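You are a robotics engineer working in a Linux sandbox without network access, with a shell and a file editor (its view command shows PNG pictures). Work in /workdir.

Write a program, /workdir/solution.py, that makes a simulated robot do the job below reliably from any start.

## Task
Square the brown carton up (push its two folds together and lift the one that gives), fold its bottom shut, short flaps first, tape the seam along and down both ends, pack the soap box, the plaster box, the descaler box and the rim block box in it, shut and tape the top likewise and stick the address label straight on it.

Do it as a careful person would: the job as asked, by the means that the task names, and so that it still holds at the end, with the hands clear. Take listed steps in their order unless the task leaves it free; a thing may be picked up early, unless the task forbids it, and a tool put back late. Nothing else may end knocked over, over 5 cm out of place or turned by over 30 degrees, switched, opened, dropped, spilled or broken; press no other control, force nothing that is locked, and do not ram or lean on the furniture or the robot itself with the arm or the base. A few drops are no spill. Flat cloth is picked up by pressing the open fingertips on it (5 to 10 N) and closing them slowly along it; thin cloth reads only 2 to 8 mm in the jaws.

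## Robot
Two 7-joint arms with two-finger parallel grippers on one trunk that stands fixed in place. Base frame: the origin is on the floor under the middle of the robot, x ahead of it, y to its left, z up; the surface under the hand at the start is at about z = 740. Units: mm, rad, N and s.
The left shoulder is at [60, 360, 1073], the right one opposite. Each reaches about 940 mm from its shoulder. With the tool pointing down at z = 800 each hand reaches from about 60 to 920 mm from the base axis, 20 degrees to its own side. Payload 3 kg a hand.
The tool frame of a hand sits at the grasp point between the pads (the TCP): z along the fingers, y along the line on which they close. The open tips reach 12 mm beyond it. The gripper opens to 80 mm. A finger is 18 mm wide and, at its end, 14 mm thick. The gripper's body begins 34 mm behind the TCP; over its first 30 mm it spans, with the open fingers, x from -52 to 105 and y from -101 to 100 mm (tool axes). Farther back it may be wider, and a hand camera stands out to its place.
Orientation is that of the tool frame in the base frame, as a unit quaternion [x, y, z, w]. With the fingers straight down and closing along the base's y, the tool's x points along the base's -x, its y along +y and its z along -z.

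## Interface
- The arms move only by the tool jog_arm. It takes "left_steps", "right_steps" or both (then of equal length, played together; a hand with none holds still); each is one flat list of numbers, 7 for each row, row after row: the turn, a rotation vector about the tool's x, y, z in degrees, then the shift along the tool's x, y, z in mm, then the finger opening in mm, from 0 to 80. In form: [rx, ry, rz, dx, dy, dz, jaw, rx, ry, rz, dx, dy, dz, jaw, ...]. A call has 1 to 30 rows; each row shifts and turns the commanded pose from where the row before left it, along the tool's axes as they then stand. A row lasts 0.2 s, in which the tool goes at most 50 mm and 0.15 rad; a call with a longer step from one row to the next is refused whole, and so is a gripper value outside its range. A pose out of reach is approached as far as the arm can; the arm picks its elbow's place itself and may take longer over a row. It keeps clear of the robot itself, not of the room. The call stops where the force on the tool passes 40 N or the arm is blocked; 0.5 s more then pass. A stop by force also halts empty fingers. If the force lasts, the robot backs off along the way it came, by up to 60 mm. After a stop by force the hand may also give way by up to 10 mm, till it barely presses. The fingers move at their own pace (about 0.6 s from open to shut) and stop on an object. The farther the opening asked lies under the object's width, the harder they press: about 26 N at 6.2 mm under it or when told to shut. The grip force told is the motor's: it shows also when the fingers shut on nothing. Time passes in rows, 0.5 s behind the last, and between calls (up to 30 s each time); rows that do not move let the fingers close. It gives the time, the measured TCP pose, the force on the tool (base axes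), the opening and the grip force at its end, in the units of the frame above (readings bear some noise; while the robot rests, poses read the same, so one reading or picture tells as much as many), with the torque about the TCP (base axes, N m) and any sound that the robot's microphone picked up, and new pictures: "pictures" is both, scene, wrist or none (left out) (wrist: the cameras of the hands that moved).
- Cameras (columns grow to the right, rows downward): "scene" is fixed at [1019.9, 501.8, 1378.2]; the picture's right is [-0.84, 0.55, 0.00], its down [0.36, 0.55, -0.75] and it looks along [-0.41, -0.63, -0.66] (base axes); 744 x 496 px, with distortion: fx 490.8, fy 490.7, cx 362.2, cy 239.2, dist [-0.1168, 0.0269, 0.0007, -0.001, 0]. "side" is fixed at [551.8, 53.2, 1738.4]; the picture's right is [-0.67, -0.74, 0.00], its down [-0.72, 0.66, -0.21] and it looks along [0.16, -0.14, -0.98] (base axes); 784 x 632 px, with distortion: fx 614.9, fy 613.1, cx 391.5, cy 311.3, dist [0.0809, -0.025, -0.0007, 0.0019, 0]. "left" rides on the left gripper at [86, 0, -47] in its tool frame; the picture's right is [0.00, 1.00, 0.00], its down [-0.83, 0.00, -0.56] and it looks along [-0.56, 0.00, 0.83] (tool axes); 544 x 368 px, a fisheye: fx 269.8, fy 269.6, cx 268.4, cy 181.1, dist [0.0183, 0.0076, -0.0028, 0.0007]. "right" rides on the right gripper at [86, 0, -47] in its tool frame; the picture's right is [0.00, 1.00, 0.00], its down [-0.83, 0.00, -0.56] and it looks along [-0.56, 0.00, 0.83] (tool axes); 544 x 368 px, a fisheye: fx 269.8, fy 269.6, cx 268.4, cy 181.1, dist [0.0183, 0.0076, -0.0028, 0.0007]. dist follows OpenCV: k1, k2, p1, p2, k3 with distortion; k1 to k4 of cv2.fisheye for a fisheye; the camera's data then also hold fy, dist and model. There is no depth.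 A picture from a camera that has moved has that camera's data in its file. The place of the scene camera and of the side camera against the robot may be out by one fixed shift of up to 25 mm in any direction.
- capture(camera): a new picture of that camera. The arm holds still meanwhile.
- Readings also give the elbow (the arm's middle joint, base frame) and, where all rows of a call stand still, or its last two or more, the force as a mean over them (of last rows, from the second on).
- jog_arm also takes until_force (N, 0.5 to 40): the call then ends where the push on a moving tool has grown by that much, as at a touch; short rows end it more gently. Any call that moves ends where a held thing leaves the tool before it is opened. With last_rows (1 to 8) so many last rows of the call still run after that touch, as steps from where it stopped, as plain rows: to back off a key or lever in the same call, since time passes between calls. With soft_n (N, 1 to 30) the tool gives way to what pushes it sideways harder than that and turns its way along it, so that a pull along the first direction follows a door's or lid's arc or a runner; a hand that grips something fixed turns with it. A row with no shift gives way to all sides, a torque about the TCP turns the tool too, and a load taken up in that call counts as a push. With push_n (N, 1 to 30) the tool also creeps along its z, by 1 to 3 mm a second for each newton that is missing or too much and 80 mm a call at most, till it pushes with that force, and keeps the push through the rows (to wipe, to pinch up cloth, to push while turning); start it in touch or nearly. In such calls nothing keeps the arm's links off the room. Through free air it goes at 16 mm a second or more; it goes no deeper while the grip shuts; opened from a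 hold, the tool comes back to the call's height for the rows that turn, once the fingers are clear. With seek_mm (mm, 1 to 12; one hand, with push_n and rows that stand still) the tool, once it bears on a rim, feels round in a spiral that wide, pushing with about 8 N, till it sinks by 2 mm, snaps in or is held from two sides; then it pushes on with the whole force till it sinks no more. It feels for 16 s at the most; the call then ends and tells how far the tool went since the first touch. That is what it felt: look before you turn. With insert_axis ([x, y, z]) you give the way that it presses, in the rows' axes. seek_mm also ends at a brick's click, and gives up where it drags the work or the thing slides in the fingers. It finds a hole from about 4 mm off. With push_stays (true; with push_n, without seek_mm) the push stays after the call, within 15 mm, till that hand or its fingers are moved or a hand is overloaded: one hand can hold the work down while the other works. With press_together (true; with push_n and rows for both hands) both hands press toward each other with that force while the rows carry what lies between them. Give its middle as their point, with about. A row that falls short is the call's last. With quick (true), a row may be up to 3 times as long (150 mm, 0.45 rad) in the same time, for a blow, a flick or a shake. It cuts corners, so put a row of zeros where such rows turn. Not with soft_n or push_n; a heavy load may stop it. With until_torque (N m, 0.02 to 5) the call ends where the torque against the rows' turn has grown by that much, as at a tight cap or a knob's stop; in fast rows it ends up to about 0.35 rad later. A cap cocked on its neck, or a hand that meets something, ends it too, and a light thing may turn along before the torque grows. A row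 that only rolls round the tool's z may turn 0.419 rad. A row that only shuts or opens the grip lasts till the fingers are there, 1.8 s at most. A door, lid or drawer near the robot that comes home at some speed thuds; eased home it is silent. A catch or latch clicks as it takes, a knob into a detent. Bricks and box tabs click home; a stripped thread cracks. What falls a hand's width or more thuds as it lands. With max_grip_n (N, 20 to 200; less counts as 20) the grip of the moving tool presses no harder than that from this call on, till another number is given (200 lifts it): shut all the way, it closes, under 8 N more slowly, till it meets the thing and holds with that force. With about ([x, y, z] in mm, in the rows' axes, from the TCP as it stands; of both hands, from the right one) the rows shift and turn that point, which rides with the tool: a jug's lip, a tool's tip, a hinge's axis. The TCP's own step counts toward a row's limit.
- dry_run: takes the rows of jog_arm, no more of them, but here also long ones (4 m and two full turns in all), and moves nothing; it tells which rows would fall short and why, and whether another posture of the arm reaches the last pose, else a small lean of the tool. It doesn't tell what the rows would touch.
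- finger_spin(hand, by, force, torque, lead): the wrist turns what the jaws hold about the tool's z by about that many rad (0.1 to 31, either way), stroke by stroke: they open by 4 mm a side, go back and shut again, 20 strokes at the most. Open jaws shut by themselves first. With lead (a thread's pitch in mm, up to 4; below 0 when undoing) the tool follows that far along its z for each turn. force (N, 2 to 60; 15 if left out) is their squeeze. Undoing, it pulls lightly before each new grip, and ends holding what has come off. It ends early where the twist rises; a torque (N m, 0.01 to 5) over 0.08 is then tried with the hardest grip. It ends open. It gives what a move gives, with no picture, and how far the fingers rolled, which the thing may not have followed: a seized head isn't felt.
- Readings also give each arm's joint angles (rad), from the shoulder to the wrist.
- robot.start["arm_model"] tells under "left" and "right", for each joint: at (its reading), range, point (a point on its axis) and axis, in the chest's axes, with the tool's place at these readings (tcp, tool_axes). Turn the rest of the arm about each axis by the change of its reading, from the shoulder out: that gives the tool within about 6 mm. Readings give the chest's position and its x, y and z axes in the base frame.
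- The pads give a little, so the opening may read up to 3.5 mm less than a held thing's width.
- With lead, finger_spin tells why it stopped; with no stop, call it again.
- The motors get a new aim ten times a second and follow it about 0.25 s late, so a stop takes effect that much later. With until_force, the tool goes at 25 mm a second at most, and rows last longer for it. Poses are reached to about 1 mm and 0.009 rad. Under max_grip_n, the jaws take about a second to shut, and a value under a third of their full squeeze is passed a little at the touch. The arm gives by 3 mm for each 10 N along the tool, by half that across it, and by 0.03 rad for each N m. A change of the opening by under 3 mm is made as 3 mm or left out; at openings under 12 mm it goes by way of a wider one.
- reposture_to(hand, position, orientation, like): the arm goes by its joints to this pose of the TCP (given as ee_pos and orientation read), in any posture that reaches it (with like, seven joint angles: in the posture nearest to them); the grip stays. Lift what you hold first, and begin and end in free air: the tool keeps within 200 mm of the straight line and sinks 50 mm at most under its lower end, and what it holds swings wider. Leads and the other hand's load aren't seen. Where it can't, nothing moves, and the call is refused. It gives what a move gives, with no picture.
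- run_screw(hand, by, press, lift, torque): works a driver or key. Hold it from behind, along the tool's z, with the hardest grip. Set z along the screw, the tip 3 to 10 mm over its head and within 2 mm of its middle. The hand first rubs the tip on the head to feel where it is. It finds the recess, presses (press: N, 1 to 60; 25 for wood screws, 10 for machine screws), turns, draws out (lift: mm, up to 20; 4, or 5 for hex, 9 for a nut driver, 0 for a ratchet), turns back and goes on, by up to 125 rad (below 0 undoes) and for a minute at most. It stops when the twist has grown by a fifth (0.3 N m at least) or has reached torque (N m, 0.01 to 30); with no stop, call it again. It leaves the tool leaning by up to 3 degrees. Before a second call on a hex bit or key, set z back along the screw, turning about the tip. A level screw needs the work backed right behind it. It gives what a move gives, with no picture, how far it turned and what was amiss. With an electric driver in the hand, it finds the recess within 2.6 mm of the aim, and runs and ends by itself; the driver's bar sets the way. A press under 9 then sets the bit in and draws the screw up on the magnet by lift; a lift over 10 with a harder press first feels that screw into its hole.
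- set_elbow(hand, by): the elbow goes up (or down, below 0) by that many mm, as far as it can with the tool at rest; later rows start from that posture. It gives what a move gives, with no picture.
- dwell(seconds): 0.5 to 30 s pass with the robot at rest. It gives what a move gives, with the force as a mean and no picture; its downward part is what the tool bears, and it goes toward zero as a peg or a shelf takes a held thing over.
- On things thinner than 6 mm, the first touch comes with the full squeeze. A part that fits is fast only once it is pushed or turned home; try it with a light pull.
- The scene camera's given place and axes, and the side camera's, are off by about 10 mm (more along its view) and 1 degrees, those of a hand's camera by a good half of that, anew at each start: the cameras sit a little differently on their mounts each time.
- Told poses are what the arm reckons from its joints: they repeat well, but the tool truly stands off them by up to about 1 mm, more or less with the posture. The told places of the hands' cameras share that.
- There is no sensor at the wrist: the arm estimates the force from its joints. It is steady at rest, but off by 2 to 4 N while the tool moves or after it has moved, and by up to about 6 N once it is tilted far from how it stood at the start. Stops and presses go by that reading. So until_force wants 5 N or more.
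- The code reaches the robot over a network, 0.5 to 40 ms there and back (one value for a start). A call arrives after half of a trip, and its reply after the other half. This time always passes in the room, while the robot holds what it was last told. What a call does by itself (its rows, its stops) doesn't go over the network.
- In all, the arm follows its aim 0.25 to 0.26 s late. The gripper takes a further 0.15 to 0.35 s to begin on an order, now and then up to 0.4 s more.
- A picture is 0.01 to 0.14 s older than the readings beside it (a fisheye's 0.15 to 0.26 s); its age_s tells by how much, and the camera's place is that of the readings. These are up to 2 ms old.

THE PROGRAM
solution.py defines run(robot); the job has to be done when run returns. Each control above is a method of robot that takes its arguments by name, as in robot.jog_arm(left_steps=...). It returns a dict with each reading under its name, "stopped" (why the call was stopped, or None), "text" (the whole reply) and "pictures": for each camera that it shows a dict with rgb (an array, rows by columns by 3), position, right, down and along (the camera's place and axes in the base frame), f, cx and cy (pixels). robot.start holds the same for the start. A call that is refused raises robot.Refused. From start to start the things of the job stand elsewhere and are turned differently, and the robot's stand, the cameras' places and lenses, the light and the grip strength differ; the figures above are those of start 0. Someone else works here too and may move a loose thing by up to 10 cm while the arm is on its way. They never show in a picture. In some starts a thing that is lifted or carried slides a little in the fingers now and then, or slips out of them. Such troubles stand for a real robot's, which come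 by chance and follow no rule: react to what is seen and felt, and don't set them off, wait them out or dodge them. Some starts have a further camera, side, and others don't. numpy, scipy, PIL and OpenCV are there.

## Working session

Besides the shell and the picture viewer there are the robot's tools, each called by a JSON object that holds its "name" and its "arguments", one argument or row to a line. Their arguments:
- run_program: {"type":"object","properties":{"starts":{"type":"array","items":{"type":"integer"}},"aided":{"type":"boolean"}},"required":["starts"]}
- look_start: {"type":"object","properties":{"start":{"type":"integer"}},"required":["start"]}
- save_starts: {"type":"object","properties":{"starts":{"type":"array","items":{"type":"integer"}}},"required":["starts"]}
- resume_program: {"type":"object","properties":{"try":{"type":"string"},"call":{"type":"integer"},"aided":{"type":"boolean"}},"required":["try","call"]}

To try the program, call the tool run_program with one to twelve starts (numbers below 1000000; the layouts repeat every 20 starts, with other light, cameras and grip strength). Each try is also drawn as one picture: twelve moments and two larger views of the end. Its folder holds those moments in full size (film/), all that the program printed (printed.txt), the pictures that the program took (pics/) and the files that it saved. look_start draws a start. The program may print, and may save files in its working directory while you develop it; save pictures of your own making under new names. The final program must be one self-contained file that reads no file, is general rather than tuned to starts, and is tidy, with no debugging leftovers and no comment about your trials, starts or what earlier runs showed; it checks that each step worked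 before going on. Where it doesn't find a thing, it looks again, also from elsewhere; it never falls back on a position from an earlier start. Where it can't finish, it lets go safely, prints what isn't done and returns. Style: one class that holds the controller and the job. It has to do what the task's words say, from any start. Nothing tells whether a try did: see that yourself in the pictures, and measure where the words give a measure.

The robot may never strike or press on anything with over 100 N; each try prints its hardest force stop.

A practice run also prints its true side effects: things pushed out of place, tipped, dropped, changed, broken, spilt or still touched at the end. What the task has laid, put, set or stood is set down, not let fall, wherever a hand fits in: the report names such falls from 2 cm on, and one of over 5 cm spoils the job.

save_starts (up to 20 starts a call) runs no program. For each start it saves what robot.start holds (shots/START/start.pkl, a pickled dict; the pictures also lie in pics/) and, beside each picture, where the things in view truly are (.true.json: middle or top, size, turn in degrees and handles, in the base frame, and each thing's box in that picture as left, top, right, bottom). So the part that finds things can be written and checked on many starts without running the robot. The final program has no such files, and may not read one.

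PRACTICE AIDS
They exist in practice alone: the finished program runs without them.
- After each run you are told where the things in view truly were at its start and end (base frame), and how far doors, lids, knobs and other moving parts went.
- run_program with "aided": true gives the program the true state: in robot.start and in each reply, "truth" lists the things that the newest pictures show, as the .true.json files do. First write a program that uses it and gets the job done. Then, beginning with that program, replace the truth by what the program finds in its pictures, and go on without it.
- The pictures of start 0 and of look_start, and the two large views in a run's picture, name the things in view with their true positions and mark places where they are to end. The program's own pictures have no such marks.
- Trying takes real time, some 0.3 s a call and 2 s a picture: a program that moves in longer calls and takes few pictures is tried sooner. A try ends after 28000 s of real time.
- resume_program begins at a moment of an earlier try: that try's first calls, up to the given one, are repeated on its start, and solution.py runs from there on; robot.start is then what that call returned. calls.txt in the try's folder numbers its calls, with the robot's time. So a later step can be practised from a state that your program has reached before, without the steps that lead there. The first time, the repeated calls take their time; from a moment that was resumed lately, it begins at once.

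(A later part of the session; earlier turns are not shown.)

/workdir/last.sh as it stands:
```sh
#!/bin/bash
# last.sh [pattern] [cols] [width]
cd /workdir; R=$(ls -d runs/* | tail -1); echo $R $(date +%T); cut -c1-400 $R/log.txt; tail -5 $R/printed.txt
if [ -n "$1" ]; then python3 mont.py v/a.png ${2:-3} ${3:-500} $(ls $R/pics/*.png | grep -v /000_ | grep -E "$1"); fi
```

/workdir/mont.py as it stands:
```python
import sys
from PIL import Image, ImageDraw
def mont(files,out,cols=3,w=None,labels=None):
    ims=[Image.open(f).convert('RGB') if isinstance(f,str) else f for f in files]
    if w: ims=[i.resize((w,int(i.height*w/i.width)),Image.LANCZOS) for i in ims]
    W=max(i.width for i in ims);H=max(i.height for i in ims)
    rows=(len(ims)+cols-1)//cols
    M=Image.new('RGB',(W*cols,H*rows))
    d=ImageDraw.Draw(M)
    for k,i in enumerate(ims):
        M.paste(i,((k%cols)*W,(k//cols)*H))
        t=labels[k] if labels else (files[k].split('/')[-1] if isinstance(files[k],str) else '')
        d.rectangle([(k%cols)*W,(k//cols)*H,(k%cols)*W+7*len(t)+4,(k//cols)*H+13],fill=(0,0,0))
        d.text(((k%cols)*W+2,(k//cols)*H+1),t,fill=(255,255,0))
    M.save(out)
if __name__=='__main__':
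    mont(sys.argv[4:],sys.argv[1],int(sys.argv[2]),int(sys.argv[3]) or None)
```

```bash
cd /workdir; ls; wc -l *.py; cat mk.sh l2.sh
```

```text
cam.py
e1.py
e10.py
e11.py
e12.py
e2.py
e3.py
e4.py
e5.py
e6.py
e7.py
e8.py
e9.py
fl.py
gunlib.py
kin.py
l2.sh
last.sh
lib.py
mk.sh
mont.py
off.py
p1.py
pics
plan.py
runs
shots
solution.py
sq.py
start0
t.py
v
   29 cam.py
   17 e1.py
    9 e10.py
   27 e11.py
   24 e12.py
   22 e2.py
   17 e3.py
   17 e4.py
   19 e5.py
   36 e6.py
   32 e7.py
   33 e8.py
    4 e9.py
   39 fl.py
   14 gunlib.py
   33 kin.py
  121 lib.py
   17 mont.py
   17 off.py
    4 p1.py
   45 plan.py
  289 solution.py
   58 sq.py
   11 t.py
  934 total
#!/bin/bash
cd /workdir; cat lib.py cam.py kin.py "$@" > solution.py; python3 -c "import ast;ast.parse(open('solution.py').read())"
#!/bin/bash
/workdir/last.sh "$@" | tr '\n' '~' | sed 's/~      th/ th/g' | tr '~' '\n' | sed -E 's/\.0//g; s/ w[0-9.]+//g' | sed -E "s/ T [^ ]*//g" | cut -c1-260
```

```bash
cd /workdir; cat lib.py; cat fl.py; cat e10.py
```

```text
import math, pickle, os, time
import numpy as np
import cv2
from scipy.spatial.transform import Rotation as Rot, Slerp

def V(*a): return np.array(a, float)
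def unit(v):
    v = np.asarray(v, float); return v / np.linalg.norm(v)
def rot(axis, deg): return Rot.from_rotvec(unit(axis) * math.radians(deg)).as_matrix()
X, Y, Z = np.eye(3)
def frame(z, x=None, y=None):
    z = unit(z)
    if x is not None:
        x = np.asarray(x, float); x = unit(x - z * (x @ z)); y = np.cross(z, x)
    else:
        y = np.asarray(y, float); y = unit(y - z * (y @ z)); x = np.cross(y, z)
    return np.column_stack([x, y, z])
DOWN = frame(-Z, y=Y)
CAM_P = V(86, 0, -47); CAM_ALONG = unit([-0.563, 0, 0.826])
def look_pose(eye, target, xdir):
    """tool pose which puts the hand camera at eye looking at target"""
    a = unit(np.asarray(target, float) - eye)
    Rc = frame(a, x=xdir)
    Rt = frame(CAM_ALONG, x=X)
    R = Rc @ Rt.T
    return np.asarray(eye, float) - R @ CAM_P, R

_log = None
def log(*a):
    global _log
    if _log is None: _log = open('log.txt', 'w')
    print(*a, file=_log, flush=True)
class Abort(Exception): pass
def run(robot):
    try: main(robot)
    except Abort: log('ABORT')
class Bot:
    def __init__(s, robot):
        s.r = robot; s.last = robot.start; s.jaw = {}; s.cmd = {}; s.n = 0
        for h in ('left', 'right'):
            s.cmd[h] = s.pose(h); s.jaw[h] = 0 if s.last[h + '_finger_force'] > 10 else min(80, max(0, s.last[h + '_gripper_width']))
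    def pose(s, h):
        return np.array(s.last[h + '_ee_pos'], float), Rot.from_quat(s.last[h + '_orientation']).as_matrix()
    def force(s, h): return np.array(s.last[h + '_ft_force'], float)
    def rows(s, h, path):
        p, R = s.cmd[h]; out = []
        for q, S, j in path:
            out += list(np.degrees(Rot.from_matrix(R.T @ S).as_rotvec())) + list(R.T @ (q - p)) + [j]
            p, R = q, S
        return [float(v) for v in out]
    def show(s, tag='', hands=('left', 'right')):
        L = s.last; f = lambda v, n=0: ','.join(f'{x:.{n}f}' for x in v)
        t = f"[{s.n}] {L['clock']:.0f}s {tag}" + (' STOP:' + L['stopped'][:60] if L['stopped'] else '')
        for h in hands:
            p, R = s.pose(h); q, S = s.cmd[h]; e = np.linalg.norm(p - q); a = math.degrees(Rot.from_matrix(R.T @ S).magnitude())
            t += f" | {h[0]} {f(p)}" + (f" err {f(p - q)}/{a:.0f}" if e > 2 or a > 1.5 else '') + f" F {f(L[h + '_ft_force'], 1)} w{L[h + '_gripper_width']:.1f}"
            if s.verbose: t += f" T {f(L[h + '_torque'], 2)} q {f(L[h + '_joint angles'], 1)}"
        log(t)
    verbose = False; strict = True
    def play(s, paths, tag='', **kw):
        n = len(next(iter(paths.values())))
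        pics = kw.pop('pictures', None)
        for a in range(0, n, 30):
            k = dict(kw)
            if pics and a + 30 >= n: k['pictures'] = pics
            for h in paths: k[h + '_steps'] = s.rows(h, paths[h][a:a + 30])
            s.last = s.r.jog_arm(**k); s.n += 1
            for h in paths:
                q, S, j = paths[h][a:a + 30][-1]; s.cmd[h] = (q, S); s.jaw[h] = j
            if s.last['stopped']:
                s.show(tag, paths)
                for h in paths: s.cmd[h] = s.pose(h)
                if s.strict and 'until_force' not in kw: s.snap('scene'); raise Abort()
                return s.last
        s.show(tag, paths)
        bad = False
        extra = [l for l in s.last['text'].split('\n') if not l.startswith(('clock', 'left_', 'right_', 'left joints', 'right joints', 'chest', 'truth', 'stops so far'))]
        if extra: log('     !', ' | '.join(extra)[:500])
        for h in paths:
            if h + ' hand out of reach' in s.last['text'] or np.linalg.norm(s.pose(h)[0] - s.cmd[h][0]) > 8 + np.linalg.norm(s.force(h)) * 0.6: s.cmd[h] = s.pose(h); log('     resync', h); bad = True
        if bad and s.strict: s.snap('scene'); raise Abort()
        return s.last
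    def go(s, left=None, right=None, step=40, turn=7.5, tag='', **kw):
        """each hand: list of waypoints (p, R, jaw), None = keep"""
        W = {h: (w if isinstance(w, list) else [w]) for h, w in (('left', left), ('right', right)) if w is not None}
        m = max(len(w) for w in W.values())
        cur = {h: (*s.cmd[h], s.jaw[h]) for h in W}; paths = {h: [] for h in W}
        for i in range(m):
            nxt = {}; n = 1
            for h in W:
                w = tuple(W[h][i]) if i < len(W[h]) else ()
                w = w + (None,) * (3 - len(w))
                nxt[h] = tuple(c if v is None else (np.asarray(v, float) if k < 2 else v) for k, (v, c) in enumerate(zip(w, cur[h])))
                n = max(n, math.ceil(np.linalg.norm(nxt[h][0] - cur[h][0]) / step - 1e-6),
                        math.ceil(math.degrees(Rot.from_matrix(cur[h][1].T @ nxt[h][1]).magnitude()) / turn - 1e-6))
            for h in W:
                rv = Rot.from_matrix(cur[h][1].T @ nxt[h][1]).as_rotvec()
                for k in range(1, n + 1):
                    t = k / n
                    paths[h].append((cur[h][0] + t * (nxt[h][0] - cur[h][0]), cur[h][1] @ Rot.from_rotvec(rv * t).as_matrix(), nxt[h][2]))
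                cur[h] = nxt[h]
        return s.play(paths, tag, **kw)
    def snap(s, cam, name=None):
        r = s.r.capture(camera=cam); s.n += 1
        p = r['pictures'][cam]
        if name: pickle.dump(p, open(name + '.pkl', 'wb'))
        if 'truth' in r: s.last['truth'] = r['truth']
        return p
    def tr(s):
        t = s.last.get('truth') or []
        return {a['name'].replace('brown carton ', '').replace('brown ', ''): a for a in t}
    def angles(s, tag=''):
        T = s.tr()
        k = lambda n: n[0].replace('b', 'k') + {'wall': 'W', 'bottom': 'B', 'top': 'T'}[n.split()[1]]
        log('     TR', tag, ' '.join(sorted((f"{k(n)}{a['now']:.0f}" for n, a in T.items() if 'now' in a), key=lambda x: x[1] + x[0])),
            *[f"{n[-3:]}={','.join('%.0f' % v for v in T[n]['centre'])} y{T[n].get('yaw'):.0f} t{T[n].get('tilt')}" for n in ('carton', 'red tape gun') if n in T])
    def repost(s, h, p, R, like=None, tag=''):
        k = {} if like is None else {'like': [float(v) for v in like]}
        s.last = s.r.reposture_to(hand=h, position=[float(v) for v in p], orientation=[float(v) for v in Rot.from_matrix(R).as_quat()], **k); s.n += 1
        s.cmd[h] = (np.array(p, float), R); s.show('repost ' + tag, (h,))
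        if np.linalg.norm(s.pose(h)[0] - p) > 6: s.cmd[h] = s.pose(h)
def cframe(b):
    T=b.tr()
    a=rot(Z,T['carton']['yaw'])@X
    if a[0]<0: a=-a
    if 'back wall' in T: c=(V(*T['carton']['centre'])+V(*T['back wall']['centre']))/2
    else: c=V(*T['inside']['centre'])
    c[2]=740; return c,a,np.cross(Z,a)
def short_flaps(b,c,a,n,rim,top=134,skip=False):
    def H(sg,x,z):
        R=rot(n,-12)@frame(-Z,x=-sg*n); j=80 if sg<0 else 66
        return (c+a*sg*(120-x)+Z*(rim-4+z)+sg*(j/2+14)*(rot(n,-12)@a)-R@V(26,0,12),R,j)
    def arc(ph): 
        return (46*sn(ph)-3.5*cs(ph),50*cs(ph)+3.5*sn(ph)) if ph<=90 else (46*sn(ph),(46*sn(ph)-14)*cs(ph)/sn(ph)+3.5/sn(ph)-(ph-90)*.08)
    if not skip: b.go(left=[up(b.cmd['left'],0),H(-1,-20,110)],right=[up(b.cmd['right'],0),H(1,-14,100)],tag='over')
    b.go(left=H(-1,-20,55),right=H(1,-14,55),step=20); b.angles()
    for ph in ((10,30,60,90),(110,120),(top,)):
        b.go(left=[H(-1,*arc(p)) for p in ph],right=[H(1,*arc(p)) for p in ph],step=8,tag=f'ph{ph}'); b.angles()
    b.snap('scene')
    b.go(left=[H(-1,*arc(90)),H(-1,20,45),H(-1,-10,110)],right=[H(1,*arc(90)),H(1,20,45),H(1,0,100)],step=12,tag='out',pictures='scene'); b.angles()
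def long_flaps(b,c,a,n,rim):
    def H(sg,x,z,t,off=0):
        R=rot(a,-sg*t)@frame(-Z,x=n); return (c+off*a+n*sg*(85-x)+Z*(rim+z)-R@V(-9*sg,0,12),R,40)
    pol=lambda ph,r:(r*sn(ph)-3.5*cs(ph),r*cs(ph)+3.5*sn(ph))
    RA=rot(a,30)@frame(-Z,x=n)
    A=lambda y,z:(c+n*y+Z*(rim+z)-RA@V(-9,0,12),RA,80)
    b.go(left=[H(1,-70,170,30,-90),H(1,-50,120,55,-40)],tag='left out')
    b.go(right=[(c-n*40+Z*(rim+190),rot(a,15)@frame(-Z,x=-a),80),A(5,170)],tag='roll')
    b.go(right=[A(5,130),A(-3,60)],step=25,tag='A over'); b.angles()
    b.go(right=A(-6,-8),step=6,tag='A down',pictures='scene'); b.angles()
    b.go(left=H(1,-15,78,55,-40),step=20,tag='B near'); b.angles()
    for ph,r in ((10,74),(25,66),(40,58),(58,50)):
        b.go(left=H(1,*pol(ph,r),55,-40),step=5,tag=f'B{ph}'); b.angles()
    b.snap('scene')
    b.go(right=[A(-8,30),A(-15,110),H(-1,-60,125,50),H(-1,-35,70,50)],step=15,tag='A out',pictures='scene'); b.angles()
    b.go(left=H(1,*pol(58,50),40,-20),right=H(-1,*pol(0,65),50),step=8); b.angles()
    for ph,pl,r in ((30,60,58),(60,70,52),(80,80,50),(92,92,50)):
        b.go(left=H(1,*pol(pl,50),35,-20),right=H(-1,*pol(ph,r),55),step=6,tag=f'ph{ph}'); b.angles()
    b.snap('scene')
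    b.go(left=[H(1,*pol(60,50),35,-20),H(1,0,60,35,-20),H(1,-40,130,35,-20)],right=[H(-1,*pol(60,50),55),H(-1,0,60,55),H(-1,-40,130,50)],step=12,tag='out',pictures='scene'); b.angles()
def main(robot):
    b = Bot(robot); b.snap('side')
    c,a,n=cframe(b); log(c,a)
    b.go(left=(c+n*180+Z*340-a*60,rot(a,-40)@frame(-Z,x=n-a)),right=(c-n*180+Z*340+a*60,rot(a,40)@frame(-Z,x=-a)))
    b.verbose=True
    short_flaps(b,c,a,n,186)
    b.snap('side'); c,a,n=cframe(b); log(c,a); b.angles()
    long_flaps(b,c,a,n,186)
    b.snap('side'); b.angles()
```

```bash
cd /workdir; cat sq.py; cat plan.py; cat kin.py; cat gunlib.py; cat e5.py; cat last.sh; cat runs/030_start8/calls.txt | tail -25; cat runs/030_start8/log.txt | tail -30
```

```text
sn=lambda a:math.sin(math.radians(a)); cs=lambda a:math.cos(math.radians(a))
up=lambda a,z:(a[0]+z*Z,)+tuple(a[1:])
def ang(b):
    T=b.tr(); c=T['carton']; a=180-T['back wall']['now'] if 'back wall' in T else T['left wall']['now']
    log(f"      th={a:.1f} tilt {c['tilt']} at {c['centre']} yaw {c['yaw']}"); return a
def drag(b,goal):
    for i in range(3):
        b.snap('scene'); k=b.tr()['carton']; u=rot(Z,k['yaw'])@X; c=V(*k['centre'][:2],740)
        d=goal-c; dy=-90-k['yaw']
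        if np.linalg.norm(d)<12: return
        m=c+85*u; R=rot(Z,-dy)@DOWN; m2=goal-85*Y
        b.go(right=[(m+Z*80,R,80),(m+Z*32,R,80)],left=(V(560,150,1000),DOWN,50)); b.go(right=(m+Z*21.5,R,80),step=3)
        b.go(right=(m+(m2-m)*1.3+Z*21.5,rot(Z,dy*1.3)@R,80),step=12,turn=2,tag='drag')
        b.go(right=up(b.cmd['right'],80)); ang(b)
def square(b,goal,psi,JW=50):
    k=b.tr()['carton']; u=rot(Z,k['yaw'])@X; c=V(*k['centre'][:2],740); w=np.cross(Z,u); B=c+120*u+3.5*Z
    def hand(sg,P,t,e=-9):
        R=rot(w,sg*t)@frame(-Z,x=sg*u); return (P-R@V(e,0,12),R,JW)
    L=lambda be,t,d: hand(-1,B+(-cs(be)*u+sn(be)*Z)*(240-d),t)
    def Rr(be,t,d=0,e=6):
        r=cs(be)*u+sn(be)*Z; m=sn(be)*u-cs(be)*Z; no=cs(t)*u-sn(t)*Z; f=-sn(t)*u-cs(t)*Z
        P=B+r*(170-d)+no*min(3,be/8)+e*f
        if be>30: P=P+m*max(0,3.5-(P-B)@m)
        return hand(1,P,t)
    L0=lambda d: up(L(0,5,d),-1)
    b.go(left=[up(L0(-9),70),L0(-9)],right=[up(Rr(1.9,-5,-9),70),Rr(1.9,-5,-9)],step=40)
    b.go(left=L0(11),right=Rr(1.9,-5,11),step=5)
    b.go(left=[L0(11),L0(11),L0(10),L0(3)],right=[Rr(6,-4,11),Rr(12,2,11),Rr(22,10,9),Rr(36,15,2)],step=8); a=ang(b)
    if a<20: raise Abort()
    for bl,br,t in ((12,42,17),(25,48,19),(38,54,22),(52,58,28),(64,62,35)):
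        b.go(left=L(bl,min(45,7+bl*.8),1),right=Rr(br,t,1,8),step=10,tag=f'{bl} {br}'); ang(b)
    W=((64,45,32,55),(64,28,27,68),(64,12,22,80),(64,4,20,90))
    b.go(left=[L(bl,tl,0) for bl,br,t,tl in W],right=[Rr(br,t,1,6 if br>5 else 4) for bl,br,t,tl in W],step=12,tag='lower'); ang(b)
    mid=B+85*u+155*Z
    cl=lambda d,dz=0: hand(-1,mid-u*(88.5-d)+dz*Z,90,0)
    def plate(d,dz=0):
        R=frame(-u,x=-w); return (mid+u*(88.5-d+12)+dz*Z,R,80)
    cot=lambda a:cs(a)/sn(a)
    b.go(left=[cl(-103,35),cl(-164*cot(63))],step=10,tag='slide'); ang(b)
    b.go(right=[hand(1,B+188*u+25*Z,25),hand(1,B+192*u+110*Z,50),plate(-8,35),plate(101*cot(63)-5)],step=15); ang(b)
    for W in ((70,),(80,90)):
        b.go(left=[cl(-164*cot(a)) for a in W],right=[plate(101*cot(a)-3) for a in W],step=10,tag='up'); ang(b)
    b.go(left=cl(5),right=plate(5),step=3,tag='clamp'); ang(b)
    def carry(M,Q,roll=0):
        p,R,j=cl(5); R=Q@R; p=M+Q@(p-mid); tip=p+R@V(0,0,12); R=rot(Z,roll)@R
        q,S,i=plate(5)
        return (tip-R@V(0,0,12)-Q@u*9*sn(abs(roll)),R,j),(M+Q@(q-mid),Q@S,i)
    dy=-90-k['yaw']-psi; roll=min(psi,14); goal=goal+135.5*Z+rot(Z,-psi)@X*35
    W=[carry(mid+30*Z,np.eye(3))]+[carry(mid+30*Z+(goal+62*Z-mid-30*Z)*f,rot(Z,(dy+roll)*f)@rot(-u,90*f)) for f in np.linspace(0,1,7)[1:]]
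    b.go(left=[a[0] for a in W],right=[a[1] for a in W],step=15,turn=6,tag='flip'); ang(b)
    W=[carry(goal+(62-52*f)*Z,rot(Z,dy+roll*(1-f))@rot(-u,90),roll*f) for f in (.33,.66,1)]
    Q=rot(Z,dy); v=Q@u
    b.go(left=[a[0] for a in W],right=[a[1] for a in W],step=10,tag='yaw',pictures='scene'); ang(b)
    W=carry(goal,Q@rot(-u,90),roll)
    b.go(left=W[0],right=W[1],step=4,tag='down'); ang(b); b.angles()
    b.go(left=(W[0][0]-v*15,),right=(W[1][0]+v*15,),step=5,tag='open',pictures='scene'); ang(b); b.angles()
    b.go(left=(W[0][0]-v*30+Z*150,),right=(W[1][0]+v*30+Z*150,),tag='away'); b.snap('side'); ang(b); b.angles()
    return True
from off import *
exec(open('/workdir/gunlib.py').read())
def spheres(h,q,jaw=40):
    p,R,P,A=ARM[h].fk(q); side=A[5]*(1 if h=='right' else -1); W=P[4]
    f=A[4]*np.sign(A[4]@(P[3]-W)); S=[]
    for t in (0,.33,.66): S.append((P[1]+t*(P[2]-P[1]),62,'upper'))
    for k in (-35,35): S.append((P[3]+k*A[3],60,'elbow'))
    for d in (384,320,250): S.append((W+f*d,58,'fore'))
    for d,o,r in ((190,45,40),(140,75,32),(90,85,32),(45,80,40),(0,65,52)): S.append((W+f*d+side*o,r,'strip'))
    S.append((W,55,'wrist'))
    for z in (-245,-205,-165,-135): S.append((p+R@V(0,0,z),48,'l7'))
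    S.append((p+R@V(42,0,-200)*0+(W+P[6]-R[:,2]*107)/2,50,'l6'))
    for y in (-75,-38,0,38,75):
        S.append((p+R@V(0,y,-58),24,'hand')); S.append((p+R@V(0,y,-78),28,'hand'))
    S.append((p+R@V(86,0,-50),19,'cam')); S.append((p+R@V(55,0,-85),12,'cam')); S.append((p+R@V(-38,0,-60),18,'box'))
    return S
def box(c,size,yaw=0): return (np.array(c,float),rot(Z,yaw),np.array(size)/2)
ROOM={'table':box((930,-200,720),(746,1400,40)),'boxes':box((710,110,757),(240,280,34)),'feeder':box((910,90,777),(200,200,76)),'card':box((1130,-250,900),(230,420,320))}
def clear(h,q,room=None,other=None):
    S=spheres(h,q); best=(999,'')
    for n,(c,R,hs) in (ROOM if room is None else room).items():
        for p,r,nm in S:
            d=np.abs(R.T@(p-c))-hs; d=np.linalg.norm(np.maximum(d,0))+min(d.max(),0)-r
            if d<best[0]: best=(round(float(d)),nm+'-'+n)
    if other is not None:
        for p2,r2,n2 in other:
            for p,r,nm in S:
                d=np.linalg.norm(p-p2)-r-r2
                if d<best[0]: best=(round(float(d)),nm+'-o'+n2)
    return best
def sols(h,p,R,n=40,seed=0):
    A=ARM[h]; rng=np.random.default_rng(seed); out=[]
    for i in range(n):
        q0=A.at if i==0 else np.clip(A.at+rng.normal(0,1,7)*V(.6,.5,.7,.4,1.3,.6,1.5),A.lo+.1,A.hi-.1)
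        q,e=A.ik(p,R,q0,50)
        if e<1 and q[3]>0.5 and all(np.abs(q-o).max()>0.3 for o in out): out.append(q)
    return sorted(out,key=lambda q:-A.margin(q))
def track(h,q,poses,step=25,turn=8):
    A=ARM[h]; Q=[]; worst=0; c,S=A.fk(q)[:2]
    for w in poses:
        p,R=w[:2]; rv=Rot.from_matrix(S.T@R).as_rotvec(); n=max(1,int(np.ceil(max(np.linalg.norm(p-c)/step,np.degrees(np.linalg.norm(rv))/turn))))
        for k in range(1,n+1):
            q,e=A.ik(c+(p-c)*k/n,S@Rot.from_rotvec(rv*k/n).as_matrix(),q,15); worst=max(worst,e)
        c,S=p,R; Q.append(q)
    return np.array(Q),worst
SHOULDER = {'left': V(60, 360, 1073), 'right': V(60, -360, 1073)}
class Arm:
    def __init__(s, m, chest=V(0, 0, 1073)):
        s.at = np.array(m['at']); s.lo, s.hi = np.array(m['range']).T
        s.pt = np.array(m['point']) + chest; s.ax = np.array([unit(a) for a in m['axis']])
        s.tcp = np.array(m['tcp']) + chest
        u, _, vt = np.linalg.svd(np.array(m['tool_axes']).T); s.R0 = u @ vt
        s.K = np.array([np.cross(np.eye(3), a) for a in s.ax]); s.K2 = s.K @ s.K
    def fk(s, q):
        d = np.asarray(q) - s.at
        Rs = np.eye(3) + np.sin(d)[:, None, None] * s.K + (1 - np.cos(d))[:, None, None] * s.K2
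        R = np.eye(3); t = np.zeros(3); P = np.empty((7, 3)); A = np.empty((7, 3))
        for i in range(7):
            P[i] = R @ s.pt[i] + t; A[i] = R @ s.ax[i]
            R = R @ Rs[i]; t = P[i] - R @ s.pt[i]
        return R @ s.tcp + t, R @ s.R0, P, A
    def ik(s, p, R, q, it=60, rest=None, gain=0.1, margin=0.03):
        q = np.array(q, float)
        for k in range(it):
            c, S, P, A = s.fk(q)
            e = np.r_[(p - c) / 300, cv2.Rodrigues(R @ S.T)[0].ravel()]
            J = np.vstack([np.cross(A, c - P).T / 300, A.T])
            n = np.linalg.norm(e)
            if n < 1e-4 and (rest is None or k > 25): break
            if n > 0.3: e *= 0.3 / n
            Ji = J.T @ np.linalg.inv(J @ J.T + 1e-3 * np.eye(6))
            dq = Ji @ e
            if rest is not None and k <= 20:
                nv = np.linalg.svd(J)[2][-1]; dq += nv * (nv @ (gain * rest(q)))
            q = np.clip(q + dq, s.lo + margin, s.hi - margin)
        c, S, P, A = s.fk(q)
        return q, np.linalg.norm(p - c) + 300 * np.linalg.norm(cv2.Rodrigues(R @ S.T)[0])
    def margin(s, q): return float(np.min(np.minimum(q - s.lo, s.hi - q)))
def gun_true(b):
    """gun frame (origin at roller) from truth"""
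    t=b.tr().get('red tape gun')
    if not t: return None
    return t
def gun_frame(s, alpha, up=Z):
    a=math.radians(alpha); gx=-math.cos(a)*s-math.sin(a)*up; gy=-math.sin(a)*s+math.cos(a)*up
    return np.column_stack([gx,gy,np.cross(gx,gy)])
def gun_in_tool(b,h='right'):
    t=b.tr().get('red tape gun')
    if not t: log('     no gun'); return
    p,R=b.pose(h); c=R.T@(np.array(t['centre'])-p); k=R.T@(np.array(t['handles'][0])-p)
    log('     gun in tool: centre',np.round(c),'handle',np.round(k),'yaw',t['yaw'],'tilt',t['tilt'])
    return c,k
GR=rot(Y,5); TP=V(-182,33.5,-3)
TR=GR.T@frame(-Z,x=-X)
def gtool(r,al,s):
    G=gun_frame(s,al); return (r+G@TP,G@TR,0)
def run(robot):
    b = Bot(robot)
    s=-X; T=lambda x,z,al: gtool(V(x,-300,z),al,s)
    b.go(right=T(740,830,70),turn=5,tag='hang')
    p,R=look_pose(V(620,-110,930),V(690,-300,770),Z)
    b.go(left=[(V(600,100,1050),frame(-Z,x=-Y)),(p,R)],pictures='both'); gun_in_tool(b)
    b.go(right=T(740,780,70),tag='near'); gun_in_tool(b)
    b.go(right=T(740,750,70),step=2,until_force=6,tag='touch'); gun_in_tool(b)
    z=(b.cmd['right'][0]-gtool(V(0,0,0),70,s)[0])[2]; log('z',z)
    z-=3
    b.go(right=[T(740,z,70)]*3,tag='press'); gun_in_tool(b); b.snap('left')
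    for x in (720,690,660):
        b.go(right=T(x,z,70),step=5,tag=f'x{x}'); gun_in_tool(b)
    b.snap('left'); b.angles()
    b.go(right=T(660,z+30,70),step=5,tag='lift'); gun_in_tool(b); b.snap('left'); b.angles()
#!/bin/bash
# last.sh [pattern] [cols] [width]
cd /workdir; R=$(ls -d runs/* | tail -1); echo $R $(date +%T); cut -c1-400 $R/log.txt; tail -5 $R/printed.txt
if [ -n "$1" ]; then python3 mont.py v/a.png ${2:-3} ${3:-500} $(ls $R/pics/*.png | grep -v /000_ | grep -E "$1"); fi
32 60.0 s capture
33 60.0 s capture
34 63.4 s jog_arm
35 67.0 s jog_arm
36 68.2 s jog_arm
37 71.7 s jog_arm
38 72.9 s jog_arm
39 73.6 s jog_arm
40 73.6 s capture
41 77.0 s jog_arm
42 77.0 s capture
43 79.7 s jog_arm
44 85.5 s jog_arm
45 87.2 s jog_arm
46 90.1 s jog_arm
47 91.2 s jog_arm
48 92.8 s jog_arm
49 94.1 s jog_arm
50 95.5 s jog_arm
51 96.8 s jog_arm
52 96.8 s capture
53 102.2 s jog_arm
54 103.5 s jog_arm
55 104.8 s jog_arm
56 104.8 s capture
[6] 73s ph(110, 120) | l 556,-158,913 err 1,-1,4/1 F 3.5,-0.2,5.0 w79.9 T 0.16,-0.28,0.09 q 0.4,0.7,0.5,1.7,-0.6,0.8,-0.7 | r 815,-191,933 err -2,2,3/0 F -5.3,0.6,6.6 w66.3 T 0.11,0.28,-0.03 q -0.1,0.8,0.5,1.3,-0.6,1.0,-0.7
     TR  fB0 kB0 lB110 rB116 lT0 rT1 kW91 lW89 rW89 ton=718,-95,876 y162 t90
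[7] 74s ph(134,) | l 550,-155,909 err 2,0,3/1 F 5.0,-1.3,2.0 w79.9 T 0.41,-0.01,0.07 q 0.4,0.7,0.5,1.7,-0.6,0.7,-0.7 | r 821,-192,931 err -2,2,4/0 F -9.1,1.2,8.1 w67.0 T 0.07,0.49,-0.04 q -0.1,0.9,0.5,1.3,-0.6,1.0,-0.7
     TR  fB0 kB0 lB116 rB130 lT0 rT1 kW92 lW88 rW88 ton=722,-95,876 y162 t90
[9] 77s out | l 508,-141,1033 F -1.2,2.0,-1.2 w79.9 T 0.20,0.07,0.15 q 0.3,0.4,0.6,1.8,-0.4,0.9,-0.8 | r 854,-206,1043 F -0.8,0.3,0.9 w65.7 T -0.12,0.14,-0.14 q -0.0,0.9,0.5,0.9,-0.5,1.3,-0.9
     TR  fB0 kB0 lB60 rB68 fT0 lT0 kW92 lW88 rW88 ton=723,-97,876 y161 t90
[ 691.5 -178.   740. ] [ 0.94551858 -0.32556815 -0.        ]
     TR  fB0 kB0 lB60 rB68 fT0 lT0 kW92 lW88 rW88 ton=723,-97,876 y161 t90
[11] 80s left out | l 703,-23,1046 F 1.4,3.3,-2.6 w39.9 T -0.20,0.22,-0.01 q -0.3,0.9,0.9,1.3,0.3,1.1,-1.7
[12] 86s roll | r 694,-172,1111 F -0.2,0.0,0.3 w79.9 T -0.11,0.04,0.00 q -0.2,0.2,0.4,1.8,0.5,0.9,1.9
[13] 87s A over | r 691,-180,1001 F 0.6,0.7,1.4 w79.9 T -0.28,0.16,-0.04 q -0.2,0.3,0.5,2.0,0.5,0.7,1.7
     TR  fB0 kB0 lB60 rB68 fT0 kT0 kW92 lW88 rW88 ton=723,-97,876 y161 t90
[14] 90s A down | r 691,-182,938 err 1,0,5/1 F 1.3,0.6,10.4 w79.9 T -0.49,0.39,0.15 q -0.2,0.4,0.4,2.0,0.5,0.6,1.7
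     TR  fB-1 kB-2 lB91 rB92 fT0 kT1 lT0 kW92 lW88 rW88 ton=735,-104,876 y161 t90
[15] 91s B near | l 691,-56,1004 F 1.3,5.7,-1.3 w39.9 T -0.16,0.39,0.07 q -0.2,0.9,0.9,1.4,0.3,1.0,-1.7
     TR  fB-1 kB-2 lB91 rB92 fT0 kT1 lT0 kW92 lW88 rW88 ton=735,-104,876 y161 t90
[16] 93s B10 | l 683,-79,1000 F 1.2,5.9,-4.2 w39.9 T -0.21,0.31,0.01 q -0.2,0.9,0.9,1.4,0.3,1.0,-1.7
     TR  fB7 kB-1 lB91 rB92 fT0 kT2 lT0 kW92 lW88 rW88 ton=734,-104,876 y161 t90
[17] 94s B25 | l 679,-92,990 err 1,2,3/0 F 2.6,10.9,-2.0 w39.9 T -0.35,0.33,0.00 q -0.1,1.0,0.9,1.4,0.3,0.9,-1.7
     TR  fB17 kB0 lB91 rB92 fT0 kT4 lT0 kW92 lW88 rW88 ton=733,-108,876 y161 t90
[18] 96s B40 | l 677,-100,975 err 2,3,3/0 F 4.4,9.2,1.2 w39.9 T 0.08,0.42,0.21 q -0.1,1.0,0.9,1.4,0.3,0.9,-1.7
     TR  fB21 kB4 lB92 rB93 fT-0 kT7 lT0 kW92 lW88 rW88 ton=728,-115,876 y162 t90
[19] 97s B58 | l 674,-106,957 err 1,2,2/0 F 1.9,9.6,-1.0 w39.9 T -0.28,0.32,0.38 q -0.1,1.0,0.9,1.4,0.3,0.9,-1.7
     TR  fB14 kB1 lB93 rB95 fT-1 kT3 kW92 lW88 rW88 ton=717,-127,876 y168 t90
[21] 102s A out | r 647,-307,998 err -0,-1,1/1 F -2.2,-3.8,1.1 w39.9 T -0.09,0.17,0.32 q -0.4,0.2,0.4,2.1,1.1,0.9,1.1
     TR  fB6 kB6 lB66 rB67 fT1 kT-1 kW90 lW90 rW90 ton=715,-132,876 y167 t90
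[22] 104s  | l 701,-100,960 err 9,15,1/1 F 9.1,27.1,-0.2 w39.9 T 0.21,0.05,0.00 q 0.1,1.0,0.7,1.2,0.1,1.0,-1.5 | r 657,-291,994 err -1,-15,3/1 F -8.0,-25.8,6.5 w39.9 T -0.13,0.34,0.51 q -0.4,0.2,0.4,2.1,1.1,0.9,1.1
     TR  fB6 kB6 lB66 rB66 fT-0 kT-1 kW90 lW90 rW90 ton=717,-126,876 y162 t85
[23] 105s ph30 STOP:stopped in row 4 (left hand): the force on the tool passed i | l 706,-95,961 err 15,22,2/2 F 2.8,5.5,-1.3 w39.9 T -0.20,0.38,-0.09 q 0.1,1.0,0.7,1.2,0.1,1.0,-1.5 | r 662,-287,989 err -6,-39,12/3 F 0.1,-1.3,1.0 w39.9 T -0.26,0.11,0.21 q -0.5,0.3,0.4,2.1,1.1,0.9,1.0
ABORT
```

View /workdir/start0/pics/000_scene.png

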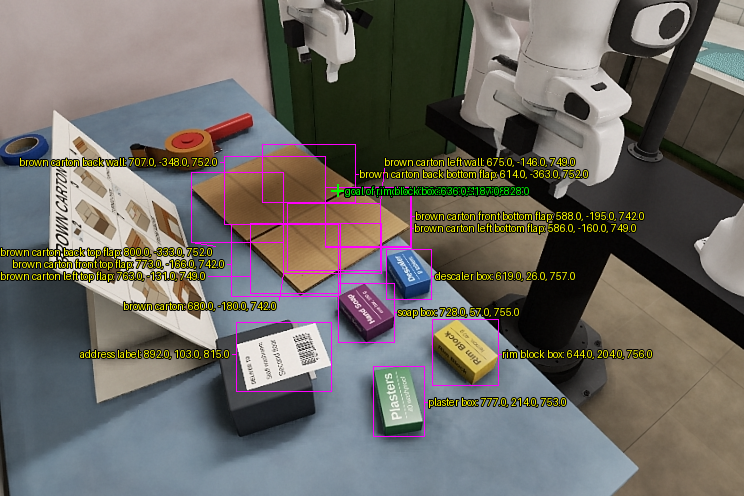

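```bash
cd /workdir; ls runs/030_start8/pics/*.png; python3 mont.py v/a.png 2 744 $(ls runs/030_start8/pics/*.png | grep -v /000_ | grep scene | tail -4)
```

```text
runs/030_start8/pics/045_side.png
runs/030_start8/pics/046_side.png
runs/030_start8/pics/055_scene.png
runs/030_start8/pics/056_scene.png
runs/030_start8/pics/057_side.png
runs/030_start8/pics/062_scene.png
runs/030_start8/pics/069_scene.png
runs/030_start8/pics/070_scene.png
runs/030_start8/pics/073_scene.png
```

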